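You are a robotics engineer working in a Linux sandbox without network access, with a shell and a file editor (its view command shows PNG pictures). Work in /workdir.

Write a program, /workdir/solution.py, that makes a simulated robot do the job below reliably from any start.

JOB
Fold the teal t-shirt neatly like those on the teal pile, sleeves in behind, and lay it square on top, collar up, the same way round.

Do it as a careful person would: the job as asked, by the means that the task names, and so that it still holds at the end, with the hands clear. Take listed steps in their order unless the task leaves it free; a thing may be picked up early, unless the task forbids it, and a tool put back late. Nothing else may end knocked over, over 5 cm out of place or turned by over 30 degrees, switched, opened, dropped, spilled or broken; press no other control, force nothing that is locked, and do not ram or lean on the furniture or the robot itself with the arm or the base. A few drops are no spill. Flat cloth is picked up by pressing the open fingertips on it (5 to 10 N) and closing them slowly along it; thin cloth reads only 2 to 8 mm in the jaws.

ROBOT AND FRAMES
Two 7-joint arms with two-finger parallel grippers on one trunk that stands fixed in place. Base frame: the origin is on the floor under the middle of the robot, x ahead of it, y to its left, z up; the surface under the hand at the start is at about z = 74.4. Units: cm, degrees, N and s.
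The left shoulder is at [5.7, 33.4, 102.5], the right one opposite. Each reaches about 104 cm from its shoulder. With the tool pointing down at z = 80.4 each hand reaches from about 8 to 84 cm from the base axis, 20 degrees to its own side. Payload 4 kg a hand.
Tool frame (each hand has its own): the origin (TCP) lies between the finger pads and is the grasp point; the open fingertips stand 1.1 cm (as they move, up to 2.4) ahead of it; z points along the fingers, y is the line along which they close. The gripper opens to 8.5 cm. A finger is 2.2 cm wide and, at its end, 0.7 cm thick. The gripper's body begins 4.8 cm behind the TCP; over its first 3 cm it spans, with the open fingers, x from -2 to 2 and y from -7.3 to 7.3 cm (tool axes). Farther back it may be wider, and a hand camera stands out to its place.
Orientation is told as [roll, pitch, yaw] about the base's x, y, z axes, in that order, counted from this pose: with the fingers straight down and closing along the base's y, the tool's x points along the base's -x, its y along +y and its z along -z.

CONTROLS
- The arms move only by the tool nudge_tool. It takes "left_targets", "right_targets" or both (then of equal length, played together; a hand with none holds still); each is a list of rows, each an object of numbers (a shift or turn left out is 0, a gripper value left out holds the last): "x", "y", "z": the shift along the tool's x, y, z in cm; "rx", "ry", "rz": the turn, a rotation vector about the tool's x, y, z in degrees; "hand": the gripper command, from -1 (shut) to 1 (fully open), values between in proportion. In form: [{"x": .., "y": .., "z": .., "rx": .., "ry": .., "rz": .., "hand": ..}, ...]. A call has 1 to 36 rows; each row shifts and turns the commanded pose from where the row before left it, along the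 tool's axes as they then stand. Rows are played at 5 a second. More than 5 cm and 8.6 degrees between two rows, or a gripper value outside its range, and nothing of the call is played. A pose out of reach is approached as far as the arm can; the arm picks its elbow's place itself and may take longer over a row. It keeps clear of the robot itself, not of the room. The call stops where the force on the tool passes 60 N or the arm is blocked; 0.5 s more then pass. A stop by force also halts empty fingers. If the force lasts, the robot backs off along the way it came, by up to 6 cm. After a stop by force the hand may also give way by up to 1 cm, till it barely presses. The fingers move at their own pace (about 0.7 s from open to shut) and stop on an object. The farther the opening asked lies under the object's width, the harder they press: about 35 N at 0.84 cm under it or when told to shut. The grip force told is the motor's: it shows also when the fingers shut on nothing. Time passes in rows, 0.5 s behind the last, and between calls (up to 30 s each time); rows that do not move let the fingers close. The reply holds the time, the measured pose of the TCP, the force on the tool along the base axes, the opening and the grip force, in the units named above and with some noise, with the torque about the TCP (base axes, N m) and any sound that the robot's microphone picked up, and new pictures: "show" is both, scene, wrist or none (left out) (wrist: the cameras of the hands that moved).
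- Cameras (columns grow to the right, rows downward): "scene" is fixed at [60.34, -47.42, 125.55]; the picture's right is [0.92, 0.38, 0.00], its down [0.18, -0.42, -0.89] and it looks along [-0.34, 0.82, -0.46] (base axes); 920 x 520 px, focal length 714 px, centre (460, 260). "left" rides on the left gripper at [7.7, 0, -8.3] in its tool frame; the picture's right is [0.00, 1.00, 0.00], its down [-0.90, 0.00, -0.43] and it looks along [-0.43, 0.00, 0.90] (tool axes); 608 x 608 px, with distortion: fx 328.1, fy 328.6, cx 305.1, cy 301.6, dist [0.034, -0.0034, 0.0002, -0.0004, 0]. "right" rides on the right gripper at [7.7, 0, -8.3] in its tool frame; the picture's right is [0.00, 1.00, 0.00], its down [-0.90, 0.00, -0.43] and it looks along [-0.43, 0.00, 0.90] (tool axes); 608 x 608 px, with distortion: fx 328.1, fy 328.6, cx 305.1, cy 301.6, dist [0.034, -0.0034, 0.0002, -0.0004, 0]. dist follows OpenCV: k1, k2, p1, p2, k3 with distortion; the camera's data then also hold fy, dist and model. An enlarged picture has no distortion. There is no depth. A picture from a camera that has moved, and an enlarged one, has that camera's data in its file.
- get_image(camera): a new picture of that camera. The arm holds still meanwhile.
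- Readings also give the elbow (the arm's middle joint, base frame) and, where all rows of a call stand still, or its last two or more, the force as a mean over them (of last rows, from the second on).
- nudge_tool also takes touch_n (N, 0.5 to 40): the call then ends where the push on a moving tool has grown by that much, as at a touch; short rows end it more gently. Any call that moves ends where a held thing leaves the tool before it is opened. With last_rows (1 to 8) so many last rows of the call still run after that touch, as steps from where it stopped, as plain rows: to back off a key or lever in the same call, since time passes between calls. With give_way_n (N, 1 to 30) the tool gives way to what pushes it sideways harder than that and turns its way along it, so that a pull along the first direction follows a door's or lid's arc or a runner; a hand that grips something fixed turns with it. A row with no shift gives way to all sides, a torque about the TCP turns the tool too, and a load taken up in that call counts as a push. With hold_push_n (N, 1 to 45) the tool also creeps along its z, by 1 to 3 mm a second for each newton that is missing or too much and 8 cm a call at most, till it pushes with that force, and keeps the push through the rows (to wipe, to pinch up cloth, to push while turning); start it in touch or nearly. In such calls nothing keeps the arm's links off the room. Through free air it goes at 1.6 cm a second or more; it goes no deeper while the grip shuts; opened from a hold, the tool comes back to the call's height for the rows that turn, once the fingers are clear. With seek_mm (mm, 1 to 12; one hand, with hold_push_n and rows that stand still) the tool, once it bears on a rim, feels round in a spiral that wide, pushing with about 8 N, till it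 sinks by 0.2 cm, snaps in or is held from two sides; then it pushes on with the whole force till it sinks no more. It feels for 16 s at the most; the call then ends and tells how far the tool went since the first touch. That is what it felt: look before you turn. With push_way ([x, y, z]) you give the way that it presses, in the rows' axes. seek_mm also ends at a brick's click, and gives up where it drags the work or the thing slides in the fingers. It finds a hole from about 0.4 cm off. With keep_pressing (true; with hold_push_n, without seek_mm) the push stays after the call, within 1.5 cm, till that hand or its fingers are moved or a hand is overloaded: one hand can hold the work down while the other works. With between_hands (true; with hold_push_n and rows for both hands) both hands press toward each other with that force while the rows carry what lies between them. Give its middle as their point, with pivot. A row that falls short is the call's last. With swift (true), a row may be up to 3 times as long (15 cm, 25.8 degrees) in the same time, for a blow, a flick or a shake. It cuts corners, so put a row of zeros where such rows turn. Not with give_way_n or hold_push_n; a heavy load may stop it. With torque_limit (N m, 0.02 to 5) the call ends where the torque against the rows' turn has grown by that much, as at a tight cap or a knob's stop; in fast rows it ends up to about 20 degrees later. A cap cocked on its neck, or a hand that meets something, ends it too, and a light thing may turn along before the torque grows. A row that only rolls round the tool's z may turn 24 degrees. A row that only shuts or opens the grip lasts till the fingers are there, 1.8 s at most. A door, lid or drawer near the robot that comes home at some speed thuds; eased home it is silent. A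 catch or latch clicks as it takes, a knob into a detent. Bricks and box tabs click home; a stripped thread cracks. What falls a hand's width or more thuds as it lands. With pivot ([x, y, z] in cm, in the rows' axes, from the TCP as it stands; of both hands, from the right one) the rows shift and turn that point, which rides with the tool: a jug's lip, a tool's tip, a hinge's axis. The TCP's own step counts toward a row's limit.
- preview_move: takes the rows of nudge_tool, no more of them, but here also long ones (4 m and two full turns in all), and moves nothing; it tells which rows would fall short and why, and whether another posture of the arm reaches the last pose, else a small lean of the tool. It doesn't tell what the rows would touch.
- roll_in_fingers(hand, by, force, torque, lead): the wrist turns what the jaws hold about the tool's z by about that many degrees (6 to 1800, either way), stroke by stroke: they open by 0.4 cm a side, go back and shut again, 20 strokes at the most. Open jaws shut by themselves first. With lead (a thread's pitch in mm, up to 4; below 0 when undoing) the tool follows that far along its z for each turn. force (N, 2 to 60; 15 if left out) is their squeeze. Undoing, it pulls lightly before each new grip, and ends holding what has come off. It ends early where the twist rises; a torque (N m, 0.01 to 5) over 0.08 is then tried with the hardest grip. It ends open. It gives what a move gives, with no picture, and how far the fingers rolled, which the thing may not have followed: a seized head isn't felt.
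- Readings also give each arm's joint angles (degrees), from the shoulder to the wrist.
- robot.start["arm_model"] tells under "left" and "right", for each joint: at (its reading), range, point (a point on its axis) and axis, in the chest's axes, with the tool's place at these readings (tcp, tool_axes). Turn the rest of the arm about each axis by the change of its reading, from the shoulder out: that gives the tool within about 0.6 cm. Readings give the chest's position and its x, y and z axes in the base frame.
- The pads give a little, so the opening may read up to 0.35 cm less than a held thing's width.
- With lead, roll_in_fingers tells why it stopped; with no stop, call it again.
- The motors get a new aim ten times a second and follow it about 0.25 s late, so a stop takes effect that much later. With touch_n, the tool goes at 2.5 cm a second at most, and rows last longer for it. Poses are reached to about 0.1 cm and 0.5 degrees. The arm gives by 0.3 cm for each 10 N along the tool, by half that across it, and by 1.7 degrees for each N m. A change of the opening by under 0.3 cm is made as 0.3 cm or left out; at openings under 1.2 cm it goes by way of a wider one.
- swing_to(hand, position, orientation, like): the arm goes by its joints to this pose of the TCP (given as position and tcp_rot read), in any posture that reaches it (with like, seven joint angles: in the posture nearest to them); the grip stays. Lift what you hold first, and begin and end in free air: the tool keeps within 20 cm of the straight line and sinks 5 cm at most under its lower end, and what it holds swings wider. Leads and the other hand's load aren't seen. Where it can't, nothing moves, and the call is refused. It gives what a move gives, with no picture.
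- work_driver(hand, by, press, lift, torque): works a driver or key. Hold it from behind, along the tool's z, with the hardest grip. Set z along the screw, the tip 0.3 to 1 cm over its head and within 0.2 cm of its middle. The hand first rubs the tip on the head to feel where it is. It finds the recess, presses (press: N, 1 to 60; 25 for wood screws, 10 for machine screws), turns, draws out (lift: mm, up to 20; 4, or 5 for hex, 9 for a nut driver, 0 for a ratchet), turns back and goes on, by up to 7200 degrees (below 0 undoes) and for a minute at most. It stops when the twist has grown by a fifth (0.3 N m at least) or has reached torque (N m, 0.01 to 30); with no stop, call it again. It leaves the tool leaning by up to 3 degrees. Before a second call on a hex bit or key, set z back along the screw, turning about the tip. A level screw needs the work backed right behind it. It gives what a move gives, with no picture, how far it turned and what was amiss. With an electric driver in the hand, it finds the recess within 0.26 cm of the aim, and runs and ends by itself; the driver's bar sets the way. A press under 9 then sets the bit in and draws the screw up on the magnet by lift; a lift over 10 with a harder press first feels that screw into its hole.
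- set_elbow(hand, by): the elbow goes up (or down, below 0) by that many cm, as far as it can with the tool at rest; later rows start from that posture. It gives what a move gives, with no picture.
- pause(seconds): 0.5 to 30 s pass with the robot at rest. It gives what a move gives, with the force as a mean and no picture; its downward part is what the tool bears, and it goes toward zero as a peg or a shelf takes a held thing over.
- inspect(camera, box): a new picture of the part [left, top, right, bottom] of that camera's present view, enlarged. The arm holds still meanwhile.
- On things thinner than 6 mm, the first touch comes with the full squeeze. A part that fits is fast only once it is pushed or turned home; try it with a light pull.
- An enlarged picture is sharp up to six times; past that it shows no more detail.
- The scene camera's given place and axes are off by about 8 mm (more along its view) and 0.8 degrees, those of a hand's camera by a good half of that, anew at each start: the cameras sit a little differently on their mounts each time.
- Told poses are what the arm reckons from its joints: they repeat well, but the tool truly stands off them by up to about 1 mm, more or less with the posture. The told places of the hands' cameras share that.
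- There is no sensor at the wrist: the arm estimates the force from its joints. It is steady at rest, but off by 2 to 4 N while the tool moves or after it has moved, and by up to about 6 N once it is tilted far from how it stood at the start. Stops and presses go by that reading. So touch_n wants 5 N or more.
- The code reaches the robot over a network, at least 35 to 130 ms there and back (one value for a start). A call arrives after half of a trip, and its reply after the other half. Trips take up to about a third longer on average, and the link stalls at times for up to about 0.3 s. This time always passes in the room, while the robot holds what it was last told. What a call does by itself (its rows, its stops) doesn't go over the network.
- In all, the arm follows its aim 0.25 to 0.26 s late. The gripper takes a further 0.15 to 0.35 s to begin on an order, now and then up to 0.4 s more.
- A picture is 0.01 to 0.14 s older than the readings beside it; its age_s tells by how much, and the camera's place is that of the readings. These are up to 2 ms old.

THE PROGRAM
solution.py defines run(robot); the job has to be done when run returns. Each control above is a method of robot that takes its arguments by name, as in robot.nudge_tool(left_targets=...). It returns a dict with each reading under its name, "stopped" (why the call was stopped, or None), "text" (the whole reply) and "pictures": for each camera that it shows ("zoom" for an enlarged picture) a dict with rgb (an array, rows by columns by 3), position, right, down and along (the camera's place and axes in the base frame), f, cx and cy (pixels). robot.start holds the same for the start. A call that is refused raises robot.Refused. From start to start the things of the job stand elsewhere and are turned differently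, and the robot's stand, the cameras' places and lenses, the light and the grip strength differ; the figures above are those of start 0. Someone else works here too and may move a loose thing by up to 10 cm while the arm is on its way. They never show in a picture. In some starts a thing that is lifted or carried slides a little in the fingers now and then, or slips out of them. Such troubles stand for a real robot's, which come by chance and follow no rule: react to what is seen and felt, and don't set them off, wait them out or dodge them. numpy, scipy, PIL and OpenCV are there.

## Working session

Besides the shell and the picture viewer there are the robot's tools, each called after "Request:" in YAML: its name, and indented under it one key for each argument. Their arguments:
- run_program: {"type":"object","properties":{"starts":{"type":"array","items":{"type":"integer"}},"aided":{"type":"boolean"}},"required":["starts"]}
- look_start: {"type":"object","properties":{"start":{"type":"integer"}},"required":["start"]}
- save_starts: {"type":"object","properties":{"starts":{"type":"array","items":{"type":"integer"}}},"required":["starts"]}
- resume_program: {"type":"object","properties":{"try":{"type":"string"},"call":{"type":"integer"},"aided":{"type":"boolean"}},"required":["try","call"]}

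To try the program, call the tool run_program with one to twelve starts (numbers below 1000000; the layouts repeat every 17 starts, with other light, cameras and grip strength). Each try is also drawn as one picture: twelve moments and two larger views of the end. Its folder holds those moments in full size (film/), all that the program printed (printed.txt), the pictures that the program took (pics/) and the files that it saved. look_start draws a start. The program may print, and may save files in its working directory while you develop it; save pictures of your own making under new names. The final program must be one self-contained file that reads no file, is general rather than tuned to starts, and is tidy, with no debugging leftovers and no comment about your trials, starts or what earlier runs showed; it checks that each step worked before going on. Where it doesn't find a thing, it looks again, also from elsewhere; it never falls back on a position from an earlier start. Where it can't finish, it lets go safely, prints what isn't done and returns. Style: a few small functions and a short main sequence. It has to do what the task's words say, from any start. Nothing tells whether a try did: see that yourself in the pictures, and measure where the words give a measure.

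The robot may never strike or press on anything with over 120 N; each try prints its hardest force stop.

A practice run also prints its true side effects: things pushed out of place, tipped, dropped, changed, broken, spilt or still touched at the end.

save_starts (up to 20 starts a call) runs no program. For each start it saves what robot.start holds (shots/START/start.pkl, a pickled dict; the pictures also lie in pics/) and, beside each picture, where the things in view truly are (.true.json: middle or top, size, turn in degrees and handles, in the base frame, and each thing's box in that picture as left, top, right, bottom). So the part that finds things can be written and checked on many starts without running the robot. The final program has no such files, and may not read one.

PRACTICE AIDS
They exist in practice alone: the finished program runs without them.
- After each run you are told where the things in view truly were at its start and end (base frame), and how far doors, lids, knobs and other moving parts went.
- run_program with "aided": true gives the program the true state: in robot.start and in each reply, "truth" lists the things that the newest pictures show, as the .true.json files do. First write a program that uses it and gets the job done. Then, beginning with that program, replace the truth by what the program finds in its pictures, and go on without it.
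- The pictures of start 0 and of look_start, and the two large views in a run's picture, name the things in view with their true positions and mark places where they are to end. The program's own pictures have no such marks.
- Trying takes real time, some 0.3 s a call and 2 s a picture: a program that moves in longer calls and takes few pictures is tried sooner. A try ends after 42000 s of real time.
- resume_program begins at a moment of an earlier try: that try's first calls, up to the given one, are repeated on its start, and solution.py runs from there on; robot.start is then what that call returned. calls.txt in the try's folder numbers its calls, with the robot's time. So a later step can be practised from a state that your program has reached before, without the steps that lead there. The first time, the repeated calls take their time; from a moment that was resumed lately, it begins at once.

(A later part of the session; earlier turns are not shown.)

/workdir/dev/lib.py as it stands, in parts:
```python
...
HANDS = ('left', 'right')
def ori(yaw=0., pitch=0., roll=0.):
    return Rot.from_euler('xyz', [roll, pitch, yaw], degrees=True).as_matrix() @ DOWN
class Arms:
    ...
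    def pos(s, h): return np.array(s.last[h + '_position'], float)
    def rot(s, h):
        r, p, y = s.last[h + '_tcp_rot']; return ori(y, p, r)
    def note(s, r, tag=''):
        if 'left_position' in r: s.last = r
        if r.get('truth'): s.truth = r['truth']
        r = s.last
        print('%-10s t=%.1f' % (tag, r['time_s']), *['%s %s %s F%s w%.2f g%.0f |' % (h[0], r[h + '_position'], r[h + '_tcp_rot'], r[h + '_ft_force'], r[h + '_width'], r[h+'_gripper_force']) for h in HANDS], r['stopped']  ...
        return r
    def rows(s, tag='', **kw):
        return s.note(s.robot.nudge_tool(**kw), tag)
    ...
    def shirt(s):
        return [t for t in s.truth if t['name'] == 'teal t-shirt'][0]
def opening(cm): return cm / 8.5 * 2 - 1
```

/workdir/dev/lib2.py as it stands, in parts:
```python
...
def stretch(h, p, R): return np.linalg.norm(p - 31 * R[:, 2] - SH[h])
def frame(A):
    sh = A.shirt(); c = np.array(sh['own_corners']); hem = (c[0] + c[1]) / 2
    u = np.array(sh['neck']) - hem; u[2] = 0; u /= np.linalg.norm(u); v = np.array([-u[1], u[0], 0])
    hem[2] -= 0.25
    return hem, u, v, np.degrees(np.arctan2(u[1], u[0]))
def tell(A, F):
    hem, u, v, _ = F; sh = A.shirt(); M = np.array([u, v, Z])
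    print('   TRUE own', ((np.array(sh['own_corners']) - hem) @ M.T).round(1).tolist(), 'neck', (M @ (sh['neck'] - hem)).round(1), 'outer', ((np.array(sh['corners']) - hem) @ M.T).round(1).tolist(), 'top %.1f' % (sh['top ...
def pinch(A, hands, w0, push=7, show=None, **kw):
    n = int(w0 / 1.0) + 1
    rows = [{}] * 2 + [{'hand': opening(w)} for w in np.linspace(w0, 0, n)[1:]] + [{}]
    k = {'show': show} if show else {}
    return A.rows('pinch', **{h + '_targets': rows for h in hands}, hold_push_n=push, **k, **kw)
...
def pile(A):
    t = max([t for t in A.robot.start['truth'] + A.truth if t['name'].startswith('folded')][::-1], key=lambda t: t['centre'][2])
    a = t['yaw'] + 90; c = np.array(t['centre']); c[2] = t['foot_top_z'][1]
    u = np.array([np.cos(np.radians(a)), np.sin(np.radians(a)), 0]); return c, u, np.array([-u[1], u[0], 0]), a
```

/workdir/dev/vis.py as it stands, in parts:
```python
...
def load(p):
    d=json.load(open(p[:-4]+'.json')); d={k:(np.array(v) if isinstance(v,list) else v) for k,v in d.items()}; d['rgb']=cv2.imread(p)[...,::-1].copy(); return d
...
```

View /tmp/a.png

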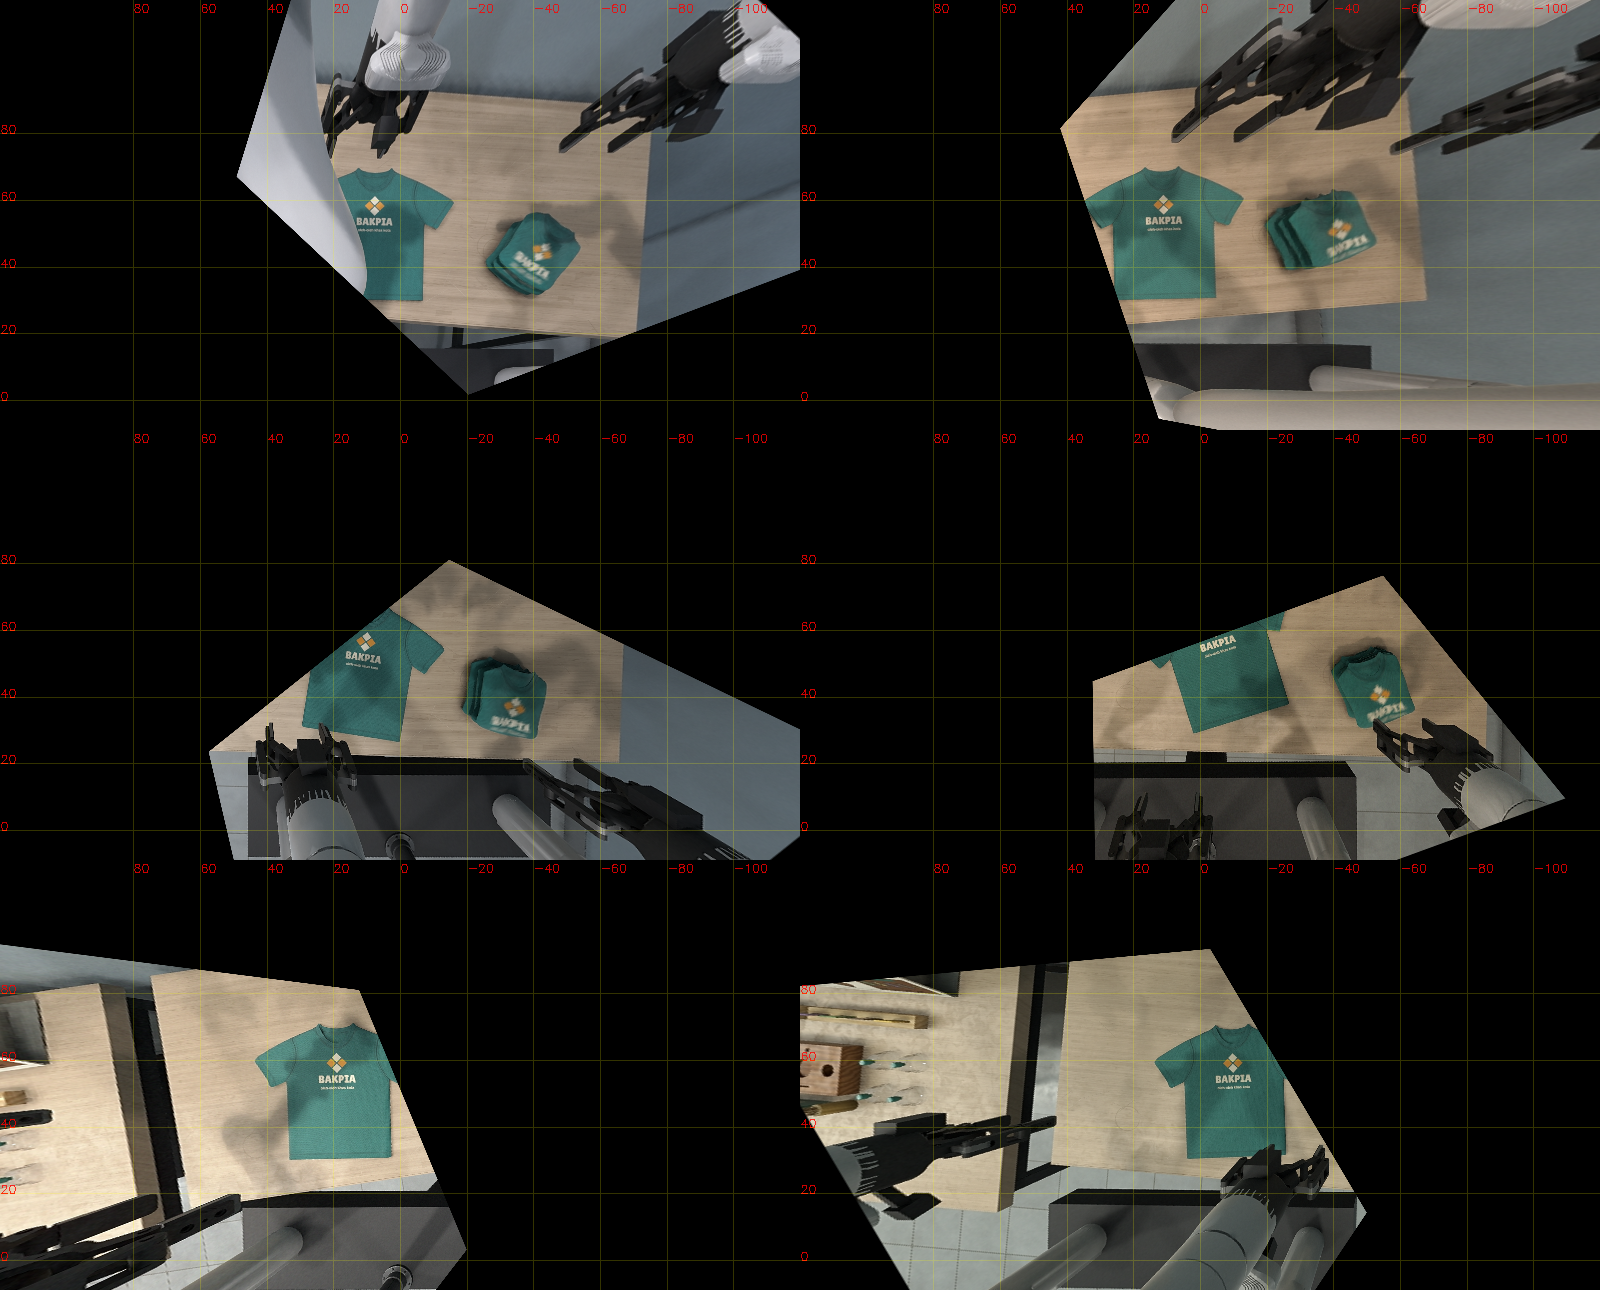

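```bash
cd /workdir; python3 -c "
import pickle
for s in range(17):
    d=pickle.load(open(f'shots/{s}/start.pkl','rb'))
    print(s,d['left_joint angles'],d['left_position'],d['left_elbow'],'|',d['right_joint angles'],d['right_position'],d['right_elbow'],d['chest position'], d['pictures']['scene']['position'])
"; for s in 4 9 13 16; do echo == $s; sed -n 2,4p runs/006_start$s/printed.txt | sed 's/another posture of the arm reaches the last pose//g; s/(1 is at the shoulder)//g' | cut -c1-330; done
```

```text
0 [-39.7, 55.1, -93.3, 82.9, 55.5, 96.9, 133.6] [52.68, 32.92, 100.4] [31.5, 55.69, 127.08] | [19.9, 23.0, -19.8, 73.9, 7.6, 84.4, 140.9] [45.36, -7.8, 107.36] [21.4, -28.0, 141.28] [-0.01, 0.0, 102.48] [ 60.34 -47.42 125.55]
1 [-5.9, 31.3, -41.9, 79.5, 20.9, 77.1, 143.5] [51.6, 17.12, 100.92] [27.31, 35.9, 138.69] | [-30.5, 31.8, -70.7, 81.4, 29.9, 87.3, 141.4] [48.42, -24.75, 106.48] [24.21, -44.82, 138.5] [-0.01, -0.0, 102.48] [ 64.66 -53.15 136.26]
2 [-16.4, 19.7, -34.3, 90.6, 11.5, 73.2, 160.4] [47.27, 26.79, 102.3] [19.1, 37.49, 142.2] | [-0.7, 31.8, -37.8, 76.0, 19.2, 78.6, 143.4] [52.23, -15.03, 101.5] [27.79, -34.02, 138.52] [-0.01, -0.0, 102.48] [ 81.04 -17.06 142.9 ]
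3 [-11.3, 18.6, -30.6, 81.2, 9.5, 82.6, 161.0] [48.11, 25.28, 107.62] [18.81, 36.2, 142.49] | [-14.8, 33.2, -51.2, 86.3, 26.5, 73.3, 140.5] [50.55, -19.9, 98.21] [27.61, -39.59, 138.0] [0.01, 0.01, 102.48] [  2.19 -39.06 140.01]
4 [1.5, 32.8, -34.6, 78.5, 18.7, 74.4, 143.1] [52.39, 14.37, 98.79] [28.5, 33.09, 138.0] | [33.9, 27.9, 65.6, 92.0, -26.0, 77.0, -145.0] [48.64, -39.61, 101.14] [23.31, -22.49, 139.38] [-0.0, 0.02, 102.48] [ 72.09 -56.92 141.22]
5 [-13.2, 29.2, -44.7, 86.1, 21.0, 73.3, 146.1] [50.16, 20.95, 99.71] [25.39, 38.29, 139.4] | [-24.2, 18.0, -60.2, 88.7, 15.7, 82.3, 143.1] [41.6, -19.61, 107.76] [17.0, -38.9, 142.69] [-0.0, 0.0, 102.46] [ 82.09  -4.9  146.38]
6 [-33.0, 39.2, -82.4, 83.4, 38.8, 90.4, 133.1] [48.32, 24.86, 105.19] [27.2, 48.1, 135.52] | [-33.4, 36.2, -74.5, 89.1, 35.2, 81.6, 136.5] [48.07, -25.43, 101.63] [25.82, -47.3, 136.77] [0.01, 0.0, 102.48] [ 86.54  41.25 130.2 ]
7 [-18.5, 23.8, -43.4, 87.5, 16.6, 75.2, 153.3] [48.45, 24.66, 102.42] [21.5, 38.91, 141.19] | [-11.0, 29.4, -44.5, 82.5, 20.7, 76.4, 145.4] [50.63, -19.68, 101.23] [25.81, -37.6, 139.29] [0.01, -0.0, 102.46] [  5.97  41.11 143.11]
8 [7.2, 19.8, -31.1, 78.0, 10.1, 84.9, 142.5] [44.35, 12.21, 108.56] [19.9, 31.89, 142.19] | [-7.4, 18.0, -42.7, 87.5, 12.3, 79.3, 143.7] [42.96, -16.51, 106.02] [18.4, -35.3, 142.62] [-0.0, 0.02, 102.47] [ 82.73 -78.49 144.29]
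9 [30.8, 24.9, 56.9, 86.5, -21.0, 79.9, -152.7] [49.88, 38.0, 103.78] [22.1, 24.43, 140.41] | [11.6, 37.1, -28.5, 72.4, 17.4, 74.7, 140.2] [53.65, -8.62, 97.15] [30.71, -28.59, 136.23] [-0.02, 0.01, 102.49] [ 22.13  74.18 130.66]
10 [0.0, 32.0, -35.8, 78.3, 18.6, 75.5, 143.8] [52.17, 15.03, 99.83] [28.01, 33.7, 138.39] | [33.5, 29.6, 64.5, 94.8, -27.8, 73.4, -143.7] [48.87, -39.32, 98.62] [24.19, -21.99, 138.82] [0.01, -0.01, 102.48] [ 76.02 -55.63 140.19]
11 [-16.7, 32.8, -57.8, 78.9, 27.4, 83.0, 139.9] [50.66, 19.55, 103.68] [27.2, 40.19, 138.1] | [-35.9, 38.5, -79.2, 90.3, 38.1, 83.0, 134.2] [47.67, -26.17, 101.46] [26.21, -48.88, 135.79] [0.0, -0.01, 102.47] [  8.72 -47.2  144.11]
12 [-23.3, 23.2, -49.8, 83.2, 17.6, 81.7, 153.3] [47.99, 25.44, 106.07] [20.49, 40.11, 141.4] | [15.1, 24.5, -26.5, 80.6, 10.9, 77.5, 138.1] [45.17, -8.13, 103.2] [22.79, -29.09, 140.9] [-0.01, -0.02, 102.48] [ 75.4    6.29 148.47]
13 [118.8, -39.9, 76.6, 95.8, 38.8, 93.9, 137.2] [42.35, 34.09, 106.77] [19.69, 55.81, 135.08] | [7.4, 34.7, -32.3, 71.7, 18.1, 78.4, 141.3] [53.32, -10.76, 100.22] [29.59, -30.61, 137.2] [0.01, -0.01, 102.48] [ 70.03 -30.15 141.16]
14 [4.9, 34.9, -35.7, 72.4, 19.9, 78.8, 140.4] [53.12, 11.5, 100.32] [29.71, 31.61, 137.2] | [-36.8, 41.6, -67.6, 84.7, 38.7, 79.4, 147.4] [53.3, -33.1, 98.06] [27.5, -50.2, 134.3] [0.01, 0.01, 102.48] [ 86.26  19.87 139.35]
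15 [31.0, 26.6, 55.4, 87.2, -22.1, 77.8, -153.7] [50.76, 36.78, 102.08] [22.9, 23.78, 139.91] | [13.3, 23.8, -27.3, 82.2, 10.9, 76.6, 138.9] [45.05, -9.12, 103.01] [22.4, -29.8, 141.09] [0.0, 0.01, 102.47] [ 80.31  43.85 141.68]
16 [32.2, 18.8, -16.3, 82.8, 5.3, 79.2, 131.3] [37.54, 2.73, 105.59] [17.6, 26.39, 142.39] | [33.7, 26.8, 65.8, 91.6, -24.9, 77.8, -144.8] [48.19, -40.13, 101.97] [22.7, -22.89, 139.81] [0.0, -0.01, 102.49] [ 76.64  -5.3  148.18]
== 4
far=left tn=0 tf=0 0.8s {'stopped': None, 'left hand would fall short': 'row 4, 5, 6, 7, 8, 9 (row 4: joint 4 at its end ; short by 7.1 cm and 0.0 degrees; no clear posture reaches the last pose from here; it does with the tool turned by [-10.0, -11.0, 0.0] degrees about the base axes)', 'truth': [{'name': 'teal t-shirt', 'centr
far=left tn=20 tf=0 1.6s  :: left hand would fall short: row 4, 5, 6, 7, 8, 9 (row 4: joint 4 at its end ; short by 7.1 cm and 0.0 degrees; no clear posture reaches the last pose from here; it does with the tool turned by [-10.0, -11.0, 0.0] degrees about the base axes) / right hand would fall short: row 7, 9 (row 7: joint 4 at 
far=left tn=25 tf=15 0.5s  :: right hand would fall short: row 1, 2, 3, 5, 6, 7, 8, 9 (row 1: joint 4, 7 at its end ; short by 2.0 cm and 2.0 degrees; no clear posture reaches the last pose from here; it does with the tool turned by [-14.0, -1.0, -6.0] degrees about the base axes)
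== 9
far=left tn=0 tf=0 0.8s {'stopped': None, 'left hand would fall short': 'row 4 (row 4: the arm would meet the other arm; short by 10.2 cm and 0.0 degrees; )', 'right hand would fall short': 'row 4 (row 4: the arm would meet the other arm; short by 9.1 cm and 0.0 degrees; )', 'truth': [{'name': 'teal t-shirt', 'centre': [50.6, 12
far=left tn=20 tf=0 0.9s  :: left hand would fall short: row 4 (row 4: the arm would meet the other arm; short by 4.8 cm and 0.0 degrees; ) / right hand would fall short: row 2 (row 2: the arm would meet the other arm; short by 4.8 cm and 0.0 degrees; )
far=left tn=25 tf=15 1.1s  :: left hand would fall short: row 4 (row 4: the arm would meet the other arm; short by 1.1 cm and 0.0 degrees; ) / right hand would fall short: row 5 (row 5: the arm would meet the other arm; short by 18.7 cm and 0.0 degrees; )
== 13
far=left tn=0 tf=0 0.2s {'stopped': None, 'every row is in reach': '', 'truth': [{'name': 'teal t-shirt', 'centre': [50.8, 16.8, 73.5], 'corners': [[26.8, 25.1, 73.4], [35.8, -3.7, 73.5], [67.3, -2.2, 73.6], [53.6, 41.8, 73.6]], 'top_z': 74.1, 'own_corners': [[26.8, 25.1, 73.4], [35.8, -3.7, 73.5], [67.3, -2.2, 73.6], [53.6, 41.
far=left tn=20 tf=0 0.2s  :: every row is in reach
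far=left tn=25 tf=15 0.2s  :: every row is in reach
== 16
far=left tn=0 tf=0 0.8s {'stopped': None, 'left hand would fall short': 'row 4, 6, 7, 9 (row 4: joint 4 at its end ; short by 3.0 cm and 0.0 degrees; no clear posture reaches the last pose from here; it does with the tool turned by [-14.0, -4.0, 0.0] degrees about the base axes)', 'truth': [{'name': 'teal t-shirt', 'centre': [53
far=left tn=20 tf=0 0.8s  :: left hand would fall short: row 4, 6, 7, 9 (row 4: joint 4 at its end ; short by 3.0 cm and 0.0 degrees; no clear posture reaches the last pose from here; it does with the tool turned by [-14.0, -4.0, 0.0] degrees about the base axes)
far=left tn=25 tf=15 0.6s  :: right hand would fall short: row 7 (row 7: joint 4 at its end ; short by 1.0 cm and 0.0 degrees; )
```

```bash
cd /workdir; cat > dev/kin.py <<'E'
import pickle,json,numpy as np
from scipy.spatial.transform import Rotation as Rot
from lib import ori,HANDS
M=pickle.load(open('/workdir/shots/0/start.pkl','rb'))['arm_model']; CH=np.array([0,0,102.48]); Z=np.array([0,0,1.])
LIM=np.array(M['left']['range'])
def about(axis, deg):
    k=np.asarray(axis,float); t=np.radians(deg); K=np.array([[0,-k[2],k[1]],[k[2],0,-k[0]],[-k[1],k[0],0]]); return np.eye(3)+np.sin(t)*K+(1-np.cos(t))*K@K
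MM={h:{k:np.array(v,float) for k,v in M[h].items()} for h in HANDS}
def fk(h,q):
    m=MM[h]; R=np.eye(3); t=np.zeros(3); P=[];Ax=[]
    for i in range(7):
        a=m['axis'][i]/np.linalg.norm(m['axis'][i]); p=m['point'][i]; P.append(R@p+t+CH); Ax.append(R@a)
        Ri=about(a,q[i]-m['at'][i]); t=t+R@(p-Ri@p); R=R@Ri
    return R@m['tcp']+t+CH, R@m['tool_axes'].T, np.array(P), np.array(Ax)
def err(R,Rg):
    E=Rg@R.T; w=np.array([E[2,1]-E[1,2],E[0,2]-E[2,0],E[1,0]-E[0,1]])/2; s=np.linalg.norm(w); c=(np.trace(E)-1)/2
    return w*np.arctan2(s,c)/max(s,1e-9)
def ik(h,q,pg,Rg,it=8):
    q=np.array(q,float)
    for _ in range(it):
        p,R,P,Ax=fk(h,q); e=np.r_[(pg-p)/30,err(R,Rg)]
        if np.linalg.norm(e)<2e-3: break
        J=np.vstack([np.cross(Ax,p-P).T/30,Ax.T]); free=np.ones(7)
        for k in range(2):
            Jf=J*free; dq=np.degrees(Jf.T@np.linalg.solve(Jf@Jf.T+1e-3*np.eye(6),e))
            bad=((q+dq<LIM[:,0])&(q<=LIM[:,0]+.01))|((q+dq>LIM[:,1])&(q>=LIM[:,1]-.01))
            if not bad.any(): break
            free[bad]=0
        dq*=min(1,15/np.abs(dq).max()); q=np.clip(q+dq,LIM[:,0],LIM[:,1])
    p,R,_,_=fk(h,q)
    return q,np.linalg.norm(np.r_[(pg-p),30*err(R,Rg)])
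def lerp(a,b,t): 
    w=err(a[1],b[1]); n=np.linalg.norm(w)
    return a[0]+(b[0]-a[0])*t, (about(w/n,np.degrees(n)*t) if n>1e-8 else np.eye(3))@a[1]
def follow(h,q,goal,n=10):
    a=fk(h,q)[:2]; out=[]
    for t in np.linspace(0,1,n+1)[1:]:
        q,e=ik(h,q,*lerp(a,goal,t)); out.append((q,e))
    return out
def layout(s):
    T=json.load(open(f'/workdir/shots/{s}/pics/000_right.true.json'))['things']
    sh=[t for t in T if t['name']=='teal t-shirt'][0]; c=np.array(sh['own_corners']); hem=(c[0]+c[1])/2; u=np.array(sh['neck'])-hem; hem[2]-=.25
    t=max([t for t in T if t is not sh],key=lambda t:t['centre'][2]); pc=np.array(t['centre']); pc[2]=t['foot_top_z'][1]
    return hem,np.degrees(np.arctan2(u[1],u[0])),pc,t['yaw']+90
def axes(a): 
    t=np.radians(a); return np.array([np.cos(t),np.sin(t),0]),np.array([-np.sin(t),np.cos(t),0])
def spheres(h,q):
    p,R,P,_=fk(h,q); S=[]
    for a,b,r,n in ((P[1],P[3],5.5,9),(P[3],P[5],5,8),(P[5],p-9*R[:,2],4.8,7)):
        S+=[(*(a+(b-a)*t),r) for t in np.linspace(0,1,n)]
    for o,r in (((7.7,0,-8.3),3),((6,3,-17),3),((6,-3,-17),3),((-5,0,-11.5),3),((0,4,-7),2.7),((0,-4,-7),2.7),((0,0,-3),2),((0,0,1),1.5)):
        S.append((*(p+R@o),r))
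    return np.array(S)
def gap(ql,qr):
    a=spheres('left',ql); b=spheres('right',qr)
    return (np.linalg.norm(a[:,None,:3]-b[None,:,:3],axis=2)-a[:,None,3]-b[None,:,3]).min()
def post(h,q):
    a=spheres(h,q); return (np.linalg.norm(a[:,:2]-POST,axis=1)-a[:,3]-2.5).min()
POST=np.array([2.,0])
E
cd dev; python3 -c "
from kin import *
np.set_printoptions(precision=1,suppress=True)
for h,W in (('left',[((50,17,112),ori(0,20)),((67,28.4,77),ori(1))]),('right',[((52,-32,100),ori(0,20)),((67.3,5.25,77),ori(1))])):
    q=M[h]['at']
    for p,R in W:
        q,e=follow(h,q,(np.array(p),R),20)[-1]; print(h,q,e,fk(h,q)[2][3])
from vis import *
# post: triangulate its foot from two scene views
def ray(s,px):
    p=load(f'../shots/{s}/pics/000_scene.png'); d=p['along']+p['right']*(px[0]-p['cx'])/p['f']+p['down']*(px[1]-p['cy'])/p['f']; return p['position'],d/np.linalg.norm(d)
rs=[ray(0,(104,372)),ray(12,(367,114)),ray(5,(407,108))]
A=sum(np.eye(3)-np.outer(d,d) for o,d in rs); b=sum((np.eye(3)-np.outer(d,d))@o for o,d in rs); print(np.linalg.solve(A,b))
"
```

```text
left [ 11.2  37.6 -13.   44.    0.3 117.  157.2] 0.4928379980719527 [ 31.2  28.6 135.9]
left [  0.1  57.2  -8.7  67.3   8.8  56.1 169.3] 0.029245338455827795 [ 41.3  33.5 125.4]
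right [ -6.3  38.9 -14.5  63.9   6.8  98.2 173.1] 0.02556068020020361 [ 32.1 -36.4 135.3]
right [ 30.4  77.7 -10.5  19.5  10.3  83.2 147.1] 0.01245685748761194 [ 41.7 -12.7 111.6]
[-3.6 -0.8 76. ]
```

```bash
cd /workdir/dev; sed -i 's/POST=np.array(\[2.,0\])/POST=np.array([-3.6,0])/' kin.py; cat > k1.py <<'E'
from kin import *
np.set_printoptions(precision=0,suppress=True,linewidth=200)
def q0(s,h): return pickle.load(open(f'../shots/{s}/start.pkl','rb'))[h+'_joint angles']
def reach(s,W):
    out=[]
    for h in HANDS:
        q=q0(s,h)
        for p,R in W[h]: q,e=follow(h,q,(np.array(p),R))[-1]
        out.append(q)
    return gap(*out)
def nearest(h,like,goal):
    q,e=follow(h,like,goal,8)[-1]
    for _ in range(6): q,e=ik(h,q+.4*(np.array(like)-q),*goal,it=12)
    return q,e
if __name__=='__main__':
    print('blocked 9',reach(9,{'left':[((62.3,21.8,75.7),ori(1.4)),((62.4,16.3,81.5),ori(1.4))],'right':[((33.8,21.2,75.7),ori(1.4)),((33.9,14.8,82.1),ori(1.4))]}))
    print('blocked 16',reach(16,{'left':[((35.5,-1.3,86.6),ori(13))],'right':[((58.5,-6.3,86.9),ori(12.3))]}))
    LIKE=[-40,55,-90,85,55,95,133]
    for tf,tn in ((0,0),(10,0),(15,5),(20,0)):
      print('tilts',tf,tn)
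      for s in range(17):
        hem,yaw,pc,pa=layout(s); u,v=axes(yaw); txt=''
        for far,near in (HANDS,HANDS[::-1]):
            P={far:hem+33.5*u,near:hem+3*u}; R={far:ori(yaw,-tf),near:ori(yaw,-tn)}; T={}
            for h in HANDS:
                T[h]=[nearest(h,LIKE,(P[h]+9*v+8*Z,R[h]))]
                for a,b in ((9,2.5),(-5,17),(9,3),(9,8),(-7,8),(-7,2.5),(7,17),(-6,3),(-6,8)): T[h]+=follow(h,T[h][-1][0],(P[h]+a*v+b*Z,R[h]),2)
            txt+='  far=%s err %.1f %.1f gap %.1f j4 %.0f..%.0f'%(far,*[max(e for q,e in T[h]) for h in HANDS],min(gap(a[0],b[0]) for a,b in zip(T['left'],T['right'])),min(q[3] for h in HANDS for q,e in T[h]),max(q[3] for h in HANDS for q,e in T[h]))
        print(s,'y %.0f'%(hem+33.5*u)[1],txt)
E
python3 k1.py
```

```text
blocked 9 -2.2246417330315182
blocked 16 -1.1069983856465502
tilts 0 0
0 y 17   far=left err 0.0 0.1 gap 5.8 j4 51..91  far=right err 0.1 7.5 gap 8.2 j4 2..133
1 y 4   far=left err 0.1 0.1 gap 12.0 j4 35..114  far=right err 0.1 0.9 gap 9.4 j4 2..125
2 y 16   far=left err 0.1 0.1 gap 10.5 j4 52..99  far=right err 0.1 6.0 gap 4.9 j4 2..133
3 y 5   far=left err 0.1 0.0 gap 10.6 j4 31..108  far=right err 0.1 2.8 gap 9.9 j4 2..124
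4 y -9   far=left err 3.2 0.1 gap 10.4 j4 2..127  far=right err 0.1 0.0 gap 8.8 j4 39..105
5 y 6   far=left err 0.0 0.0 gap 12.1 j4 30..113  far=right err 0.1 2.1 gap 6.0 j4 2..121
6 y 3   far=left err 0.1 0.1 gap 5.9 j4 23..105  far=right err 0.1 2.8 gap 10.7 j4 2..122
7 y 8   far=left err 0.0 0.1 gap 9.5 j4 42..105  far=right err 0.1 3.4 gap 9.6 j4 2..129
8 y 7   far=left err 0.1 0.1 gap 12.1 j4 34..115  far=right err 0.0 1.3 gap 1.6 j4 2..117
9 y 13   far=left err 0.0 0.1 gap 8.5 j4 53..100  far=right err 0.1 4.7 gap 8.0 j4 2..134
10 y -6   far=left err 3.8 0.1 gap 10.4 j4 2..122  far=right err 0.1 0.0 gap 2.5 j4 29..98
11 y -4   far=left err 0.0 0.0 gap 12.1 j4 36..130  far=right err 0.1 0.0 gap 12.1 j4 49..123
12 y 14   far=left err 0.0 0.1 gap 5.1 j4 56..96  far=right err 0.0 5.0 gap 9.9 j4 2..136
13 y 21   far=left err 0.0 0.0 gap 12.0 j4 58..97  far=right err 0.1 7.3 gap 1.6 j4 2..135
14 y -10   far=left err 5.3 0.1 gap 4.1 j4 2..120  far=right err 0.1 0.1 gap 9.9 j4 18..102
15 y 10   far=left err 0.0 0.1 gap 4.2 j4 54..98  far=right err 0.1 3.6 gap 10.5 j4 2..134
16 y -3   far=left err 1.6 0.1 gap 11.4 j4 2..122  far=right err 0.0 0.1 gap 2.9 j4 27..103
tilts 10 0
0 y 17   far=left err 0.0 0.1 gap 7.7 j4 51..91  far=right err 0.1 4.8 gap 7.3 j4 2..133
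1 y 4   far=left err 0.1 0.1 gap 11.1 j4 54..114  far=right err 0.1 0.1 gap 11.1 j4 31..125
2 y 16   far=left err 0.0 0.1 gap 11.1 j4 67..99  far=right err 0.1 3.0 gap 6.0 j4 2..133
3 y 5   far=left err 0.1 0.0 gap 10.8 j4 51..108  far=right err 0.1 0.0 gap 8.2 j4 7..124
4 y -9   far=left err 0.4 0.1 gap 8.5 j4 2..127  far=right err 0.1 0.0 gap 10.4 j4 57..105
5 y 6   far=left err 0.0 0.0 gap 11.1 j4 49..113  far=right err 0.1 0.1 gap 8.0 j4 23..121
6 y 3   far=left err 0.1 0.1 gap 8.0 j4 48..105  far=right err 0.1 0.1 gap 9.3 j4 2..122
7 y 8   far=left err 0.0 0.1 gap 11.0 j4 59..105  far=right err 0.1 0.6 gap 8.1 j4 2..129
8 y 7   far=left err 0.0 0.1 gap 11.1 j4 49..115  far=right err 0.0 0.0 gap 5.9 j4 32..117
9 y 13   far=left err 0.0 0.1 gap 9.8 j4 66..100  far=right err 0.1 1.9 gap 8.3 j4 2..134
10 y -6   far=left err 1.4 0.1 gap 10.3 j4 2..122  far=right err 0.1 0.0 gap 6.0 j4 52..98
11 y -4   far=left err 0.0 0.0 gap 11.1 j4 53..130  far=right err 0.1 0.0 gap 11.1 j4 63..123
12 y 14   far=left err 0.0 0.1 gap 6.6 j4 56..96  far=right err 0.0 2.5 gap 9.4 j4 2..136
13 y 21   far=left err 0.0 0.0 gap 11.1 j4 69..97  far=right err 0.1 4.0 gap 1.2 j4 2..135
14 y -10   far=left err 2.2 0.1 gap 5.7 j4 2..120  far=right err 0.1 0.0 gap 10.8 j4 44..102
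15 y 10   far=left err 0.0 0.1 gap 6.2 j4 58..98  far=right err 0.1 1.2 gap 10.4 j4 2..134
16 y -3   far=left err 0.1 0.1 gap 11.1 j4 19..122  far=right err 0.0 0.0 gap 6.1 j4 51..103
tilts 15 5
0 y 17   far=left err 0.0 0.1 gap 7.6 j4 55..94  far=right err 0.0 3.5 gap 8.0 j4 2..138
1 y 4   far=left err 0.1 0.1 gap 10.8 j4 61..117  far=right err 0.0 0.0 gap 10.8 j4 42..129
2 y 16   far=left err 0.0 0.1 gap 10.8 j4 71..103  far=right err 0.1 1.6 gap 6.7 j4 2..137
3 y 5   far=left err 0.0 0.0 gap 10.8 j4 59..111  far=right err 0.1 0.1 gap 10.8 j4 27..128
4 y -9   far=left err 0.1 0.1 gap 10.8 j4 22..132  far=right err 0.0 0.0 gap 10.8 j4 65..108
5 y 6   far=left err 0.0 0.1 gap 10.8 j4 56..117  far=right err 0.1 0.0 gap 10.2 j4 37..124
6 y 3   far=left err 0.1 0.0 gap 9.4 j4 56..107  far=right err 0.1 0.1 gap 10.8 j4 24..126
7 y 8   far=left err 0.0 0.0 gap 10.8 j4 66..108  far=right err 0.1 0.1 gap 10.8 j4 20..133
8 y 7   far=left err 0.0 0.1 gap 10.8 j4 55..120  far=right err 0.1 0.1 gap 7.4 j4 44..119
9 y 13   far=left err 0.0 0.1 gap 9.8 j4 69..104  far=right err 0.1 0.5 gap 8.5 j4 2..138
10 y -6   far=left err 0.2 0.1 gap 10.7 j4 2..127  far=right err 0.1 0.0 gap 7.2 j4 60..100
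11 y -4   far=left err 0.1 0.1 gap 10.8 j4 60..134  far=right err 0.1 0.0 gap 10.8 j4 69..126
12 y 14   far=left err 0.0 0.1 gap 6.4 j4 59..99  far=right err 0.0 1.2 gap 9.8 j4 2..141
13 y 21   far=left err 0.0 0.1 gap 10.8 j4 74..102  far=right err 0.1 2.4 gap 4.3 j4 2..139
14 y -10   far=left err 0.7 0.1 gap 5.9 j4 2..124  far=right err 0.1 0.1 gap 10.8 j4 53..106
15 y 10   far=left err 0.0 0.1 gap 6.2 j4 60..100  far=right err 0.0 0.1 gap 10.8 j4 2..139
16 y -3   far=left err 0.1 0.1 gap 10.8 j4 30..127  far=right err 0.1 0.0 gap 7.5 j4 59..105
tilts 20 0
0 y 17   far=left err 0.0 0.1 gap 7.2 j4 51..96  far=right err 0.1 2.2 gap 5.6 j4 2..133
1 y 4   far=left err 0.0 0.1 gap 8.5 j4 68..114  far=right err 0.1 0.0 gap 8.5 j4 50..125
2 y 16   far=left err 0.0 0.1 gap 8.5 j4 67..99  far=right err 0.1 0.1 gap 4.0 j4 2..133
3 y 5   far=left err 0.1 0.0 gap 7.9 j4 66..108  far=right err 0.1 0.1 gap 8.2 j4 38..124
4 y -9   far=left err 0.1 0.1 gap 8.4 j4 34..127  far=right err 0.1 0.0 gap 7.6 j4 71..105
5 y 6   far=left err 0.1 0.0 gap 8.5 j4 63..113  far=right err 0.1 0.0 gap 7.2 j4 47..121
6 y 3   far=left err 0.0 0.1 gap 6.3 j4 64..105  far=right err 0.1 0.1 gap 8.5 j4 35..122
7 y 8   far=left err 0.0 0.1 gap 8.0 j4 71..105  far=right err 0.1 0.1 gap 8.1 j4 33..129
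8 y 7   far=left err 0.0 0.1 gap 8.5 j4 61..115  far=right err 0.0 0.0 gap 4.9 j4 54..117
9 y 13   far=left err 0.1 0.1 gap 8.2 j4 66..100  far=right err 0.1 0.1 gap 7.2 j4 20..134
10 y -6   far=left err 0.1 0.1 gap 8.5 j4 21..122  far=right err 0.1 0.0 gap 4.7 j4 58..98
11 y -4   far=left err 0.1 0.0 gap 8.4 j4 66..130  far=right err 0.1 0.0 gap 8.3 j4 75..123
12 y 14   far=left err 0.0 0.1 gap 7.3 j4 56..99  far=right err 0.0 0.1 gap 6.8 j4 2..136
13 y 21   far=left err 0.0 0.0 gap 8.5 j4 69..104  far=right err 0.1 0.9 gap 2.2 j4 2..135
14 y -10   far=left err 0.1 0.1 gap 5.5 j4 20..120  far=right err 0.1 0.0 gap 7.9 j4 60..102
15 y 10   far=left err 0.0 0.1 gap 6.8 j4 58..98  far=right err 0.1 0.1 gap 8.5 j4 23..134
16 y -3   far=left err 0.1 0.1 gap 8.5 j4 39..122  far=right err 0.0 0.0 gap 4.8 j4 65..103
```

```bash
cd /workdir/dev; cat > k2.py <<'E'
from k1 import *
import sys
LIKE=[-40,55,-90,85,55,95,133]
SH={'left':np.array([6,33,102.5]),'right':np.array([6,-33,102.5])}
def test(s,tl,tr,ph0,ph1,same):
    hem,yaw,pc,pa=layout(s); u,v=axes(yaw); pu,pv=axes(pa); T={}; phs=[]
    W=[(14,22,ph0),(14,17,ph0),(2,9,(ph0+ph1)/2),(-10,2.5,ph1)]
    for a,b,ph in W:
        p=pc+7.5*pv+a*pu+b*Z
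        while ph<85 and np.linalg.norm(p-31*(about(pv,-ph)@ori(pa+90,tl))[:,2]-SH['left'])>70: ph+=5
        phs.append(ph)
    for h,sg,t in (('left',1,tl),('right',-1,tr)):
        P=hem+19.5*u+7.5*sg*v; R=ori(yaw+90*sg,t); Q=pc+7.5*sg*pv
        T[h]=[nearest(h,LIKE,(P+10*sg*v+12*Z,ori(yaw)))]
        G=[(P+10*sg*v+12*Z,R),(P+2.5*Z,R),(P+8*u+29*Z,about(v,-ph0)@R)]+[(Q+a*pu+b*Z,about(pv,-(p if same or h=='left' else ph))@ori(pa+90*sg,t)) for (a,b,ph),p in zip(W,phs)]
        for g in G: T[h]+=follow(h,T[h][-1][0],g,4)
    g=[gap(a[0],b[0]) for a,b in zip(T['left'],T['right'])]
    E=[[e for q,e in T[h]] for h in HANDS]
    Q=np.array([[q for q,e in T[h]] for h in HANDS])
    lim=[(h,j+1) for k,h in enumerate('LR') for j in range(7) if (Q[k,:,j]>LIM[j,1]-3).any() or (Q[k,:,j]<LIM[j,0]+3).any()]
    sp=np.vstack([spheres(h,q)[:24] for h in HANDS for q,e in T[h]])
    print(s,pc[:2],pa,'phi',phs,'err %.1f@%d %.1f@%d'%(max(E[0]),np.argmax(E[0]),max(E[1]),np.argmax(E[1])),'gap %.1f@%d'%(min(g),np.argmin(g)),'post %.0f'%min(post('left',q) for q,e in T['left']),'ymin %.0f'%(sp[:,1].min()-pc[1]),'zmin %.0f'%sp[:,2].min(),lim)
if __name__=='__main__':
  for a in ((40,20,0,0,0),(40,20,30,25,0)):
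    print(a)
    for s in range(17): test(s,*a)
E
python3 k2.py
```

```text
(40, 20, 0, 0, 0)
0 [ 52. -32.] -13.0 phi [35, 30, 0.0, 0] err 0.1@14 0.1@3 gap 4.1@24 post 26 ymin -34 zmin 84 []
1 [ 50. -39.] 7.0 phi [15, 10, 0.0, 0] err 0.1@15 0.0@4 gap 4.1@13 post 25 ymin -32 zmin 83 []
2 [ 40. -28.] 16.0 phi [0, 0, 0.0, 0] err 0.1@16 0.0@3 gap 4.1@13 post 14 ymin -41 zmin 83 []
3 [ 39. -41.] -6.0 phi [10, 5, 0.0, 0] err 0.0@14 0.1@15 gap 4.1@8 post 25 ymin -29 zmin 83 []
4 [ 45. -52.] -26.0 phi [85, 85, 30.0, 0] err 0.1@14 0.0@14 gap 4.1@8 post 18 ymin -22 zmin 83 []
5 [ 46. -42.] 21.0 phi [0, 0, 0.0, 0] err 0.0@14 0.0@13 gap 4.0@15 post 18 ymin -29 zmin 84 []
6 [ 45. -44.] 6.0 phi [15, 10, 0.0, 0] err 0.0@14 0.1@13 gap 4.0@13 post 23 ymin -28 zmin 83 []
7 [ 43. -36.] -37.0 phi [50, 45, 15.0, 0] err 0.1@13 0.0@4 gap 4.1@8 post 26 ymin -28 zmin 84 [('R', 4)]
8 [ 59. -36.] 8.0 phi [30, 25, 0.0, 0] err 0.1@0 3.1@16 gap 3.5@16 post 27 ymin -31 zmin 84 [('R', 4), ('R', 6)]
9 [ 49. -28.] 22.0 phi [0, 0, 0.0, 0] err 0.0@16 0.1@0 gap 3.8@14 post 18 ymin -40 zmin 82 []
10 [ 55. -45.] 6.0 phi [40, 35, 5.0, 0] err 0.1@9 1.9@16 gap 4.1@28 post 25 ymin -27 zmin 83 [('R', 4), ('R', 6)]
11 [ 37. -38.] 2.0 phi [0, 0, 0.0, 0] err 0.0@4 0.0@9 gap 4.1@20 post 20 ymin -32 zmin 84 []
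12 [ 48. -30.] 33.0 phi [0, 0, 0.0, 0] err 0.0@20 0.1@15 gap 3.3@14 post 10 ymin -38 zmin 84 []
13 [ 48. -23.] -21.0 phi [20, 20, 0.0, 0] err 0.0@13 0.0@3 gap 3.8@14 post 26 ymin -38 zmin 83 []
14 [ 38. -47.] 10.0 phi [0, 0, 0.0, 0] err 0.0@3 0.0@4 gap 4.0@14 post 18 ymin -25 zmin 83 []
15 [ 42. -28.] -13.0 phi [5, 0, 0.0, 0] err 0.0@15 0.0@3 gap 4.1@20 post 27 ymin -36 zmin 84 []
16 [ 44. -50.] 20.0 phi [10, 0, 0.0, 0] err 0.0@19 0.0@17 gap 4.1@21 post 19 ymin -23 zmin 83 []
(40, 20, 30, 25, 0)
0 [ 52. -32.] -13.0 phi [35, 30, 27.5, 25] err 0.1@13 0.1@16 gap 4.0@13 post 26 ymin -31 zmin 84 [('R', 4)]
1 [ 50. -39.] 7.0 phi [30, 30, 27.5, 25] err 0.0@24 0.0@15 gap 4.0@15 post 5 ymin -34 zmin 83 []
2 [ 40. -28.] 16.0 phi [30, 30, 27.5, 25] err 0.1@17 0.0@3 gap 4.0@14 post -7 ymin -44 zmin 83 []
3 [ 39. -41.] -6.0 phi [30, 30, 27.5, 25] err 0.0@13 0.0@4 gap 4.0@17 post 4 ymin -29 zmin 83 []
4 [ 45. -52.] -26.0 phi [85, 85, 32.5, 25] err 0.0@3 0.0@20 gap 4.1@8 post 17 ymin -18 zmin 83 []
5 [ 46. -42.] 21.0 phi [30, 30, 27.5, 25] err 0.0@20 0.1@14 gap 4.0@14 post 8 ymin -32 zmin 84 []
6 [ 45. -44.] 6.0 phi [30, 30, 27.5, 25] err 0.0@20 0.1@4 gap 3.9@14 post 2 ymin -29 zmin 83 []
7 [ 43. -36.] -37.0 phi [50, 45, 27.5, 25] err 0.0@16 8.1@28 gap 3.8@14 post 26 ymin -24 zmin 84 [('R', 4)]
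8 [ 59. -36.] 8.0 phi [30, 30, 27.5, 25] err 0.1@0 0.0@4 gap 4.0@14 post 14 ymin -36 zmin 84 []
9 [ 49. -28.] 22.0 phi [30, 30, 27.5, 25] err 0.1@19 0.1@0 gap 3.8@14 post -3 ymin -45 zmin 82 []
10 [ 55. -45.] 6.0 phi [40, 35, 27.5, 25] err 0.1@14 0.0@4 gap 4.1@28 post 18 ymin -29 zmin 83 []
11 [ 37. -38.] 2.0 phi [30, 30, 27.5, 25] err 0.0@20 0.0@14 gap 4.1@15 post -5 ymin -33 zmin 84 []
12 [ 48. -30.] 33.0 phi [30, 30, 27.5, 25] err 0.0@14 0.0@3 gap 3.3@14 post -4 ymin -44 zmin 84 []
13 [ 48. -23.] -21.0 phi [30, 30, 27.5, 25] err 0.0@27 5.3@28 gap 3.3@14 post 26 ymin -38 zmin 83 [('R', 4)]
14 [ 38. -47.] 10.0 phi [30, 30, 27.5, 25] err 0.0@3 0.0@14 gap 1.5@28 post 11 ymin -26 zmin 83 []
15 [ 42. -28.] -13.0 phi [30, 30, 27.5, 25] err 0.0@14 6.3@28 gap 4.1@14 post 22 ymin -39 zmin 84 [('R', 4)]
16 [ 44. -50.] 20.0 phi [30, 30, 27.5, 25] err 0.0@2 0.0@13 gap 0.3@28 post 9 ymin -25 zmin 83 []
```

```bash
cd /workdir; cat > dev/e5.py <<'E'
LIKE = [-40, 55, -90, 85, 55, 95, 133]
S = {'left': 1, 'right': -1}
def about(axis, deg): return Rot.from_rotvec(np.asarray(axis) * deg, degrees=True).as_matrix()
def tipof(R): return np.array([-1.1 * np.sign(round(R[2, 0], 1)), 0, 2.4])
def go(A, paths, **kw):
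    r = A.go(paths, **kw)
    for h in paths:
        e = np.linalg.norm(A.pos(h) - paths[h][-1][0])
        if e > 1: print('   !!! SHORT', h, round(e, 1), r[h + '_joint angles'], [l for l in r['text'].split('\n') if 'short' in l])
    return r
def side(A, F, s, v0, w0, end, H):
    hem, u, v, yaw = F
    far, near = HANDS if (hem + 33.5 * u)[1] > 0 else HANDS[::-1]
    P = {far: hem + 33 * u + v0 * v, near: hem + 3 * u + v0 * v}; R = {far: ori(yaw, -10), near: ori(yaw)}
    P = {h: P[h] - R[h] @ tipof(R[h]) for h in HANDS}
    go(A, {h: [(P[h] + 10 * Z + 10 * S[h] * v, R[h]), (P[h] + 4 * Z, None), (P[h] + .3 * Z, None)] for h in HANDS}, grip=opening(w0))
    pinch(A, HANDS, w0)
    P[near] = P[near] - 0.2 * u
    def way(*pts): return {h: [(P[h] + s * a * v + b * Z, R[h]) for a, b in pts] for h in HANDS}
    go(A, way((-3, 4), (-H, H)), step=2.5)
    go(A, way((-4, 3), (end - 1, 1.3), (end, 0.6)), step=1.5)
    A.rows('open', **{h + '_targets': [{'hand': opening(2.5)}] for h in HANDS})
    go(A, {h: [(P[h] + s * end * v + 6 * Z, R[h]), (P[h] + 14 * S[h] * v + 14 * Z, R[h])] for h in HANDS}, step=3)
    go(A, {'left': [(hem + 24 * u + 6 * v + 28 * Z, ori(yaw, 12))], 'right': [((45, -30, 100), ori())]}, show='both', grip=1); tell(A, F)
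def run(robot):
    A = Arms(robot); F = frame(A); hem, u, v, yaw = F
    # tilt left, tilt right, opening, inset, roll at end
    cfg = {-9.2: (40, 20, 4, 1.3, 0), -0.8: (40, 20, 5.5, 1.3, 0), 1.4: (30, 30, 4, 2.2, 0), 16.7: (40, 20, 4, 2.2, 0), 20: (40, 20, 4, 1.3, 35), 2.9: (40, 20, 4, 1.3, 20)}
    tl, tr, w0, inset, ph1 = min(cfg.items(), key=lambda k: abs(k[0] - yaw))[1]
    print('cfg', tl, tr, w0, inset, ph1)
    for h in HANDS:
        A.note(robot.swing_to(hand=h, position=[48, 28 * S[h], 100], orientation=[0, 0, 0], like=LIKE), 'swing'); print(A.last[h + '_joint angles'])
    side(A, F, 1, 6.8, 3.5, 2, 16.5)
    n = (A.shirt()['neck'] - hem) @ v
    side(A, F, -1, n - 9, 3.5, 3.5, 14.3)
    n = (A.shirt()['neck'] - hem) @ v
    G = pile(A); c, pu, pv, pa = G
    T = {'left': tl, 'right': tr}
    R = {h: ori(yaw + 90 * S[h], T[h]) for h in HANDS}; tip = np.array([-1.1, 0, 2.4])
    vs = np.sort((np.array(A.shirt()['corners']) - hem) @ v); edge = {'left': vs[2:].mean(), 'right': vs[:2].mean()}; print(edge)
    P = {h: hem + 19 * u + (edge[h] - inset * S[h]) * v for h in HANDS}
    half = (P['left'] - P['right']) @ v / 2 + 0.2
    def pose(p, R): return p - R @ tip, R
    go(A, {h: [pose(P[h] + 10 * S[h] * v + 12 * Z, R[h]), pose(P[h] + 4 * Z, R[h]), pose(P[h] + .5 * Z, R[h])] for h in HANDS}, grip=opening(w0), show='both')
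    t = np.radians((tl + tr) / 2)
    pinch(A, HANDS, w0, show='both', push_way=[-np.sin(t), 0, np.cos(t)]); tell(A, F)
    go(A, {h: [pose(P[h] + .2 * S[h] * v + a * u + b * Z, about(v, -ph) @ R[h]) for a, b, ph in ((2, 4, 0), (8, 16, 20), (8, 28, 30))] for h in HANDS}, step=2.5, show='both'); tell(A, F)
    def at(h, a, b, ph):
        while True:
            p = pose(c + half * S[h] * pv + a * pu + b * Z, about(pv, -ph) @ ori(pa + 90 * S[h], T[h]))
            if ph >= 85 or stretch(h, *p) < 70: return p
            ph += 5
    def way(*pts): return {h: [at(h, *p) for p in pts] for h in HANDS}
    go(A, way((13, 22, 30)), step=2.5, turn=5, show='both'); tell(A, G)
    go(A, way((13, 14.5, 30), (9.5, 14.5, 30)), step=1.5, turn=5, show='both'); tell(A, G)
    go(A, way((3.5, 8.5, 15 + ph1 / 2), (-2, 3, ph1), (-9.2, 1.2, ph1)), step=1.5, turn=5, show='both'); tell(A, G)
    A.rows('open', **{h + '_targets': [{'hand': opening(3)}] for h in HANDS})
    go(A, {h: [(A.pos(h) - 4 * A.rot(h)[:, 2], None), (A.pos(h) + 10 * Z + 6 * S[h] * pv, None)] for h in HANDS}, step=2, show='both'); tell(A, G)
    go(A, {'left': [(c + 24 * pv + 1 * Z, ori(pa + 90, 70))], 'right': [(c + 4 * pu + 20 * Z, ori(pa, 15))]}, grip=1, show='both'); tell(A, G)
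E
cat dev/lib.py dev/lib2.py dev/e5.py > solution.py
```

```text
(no output)
```

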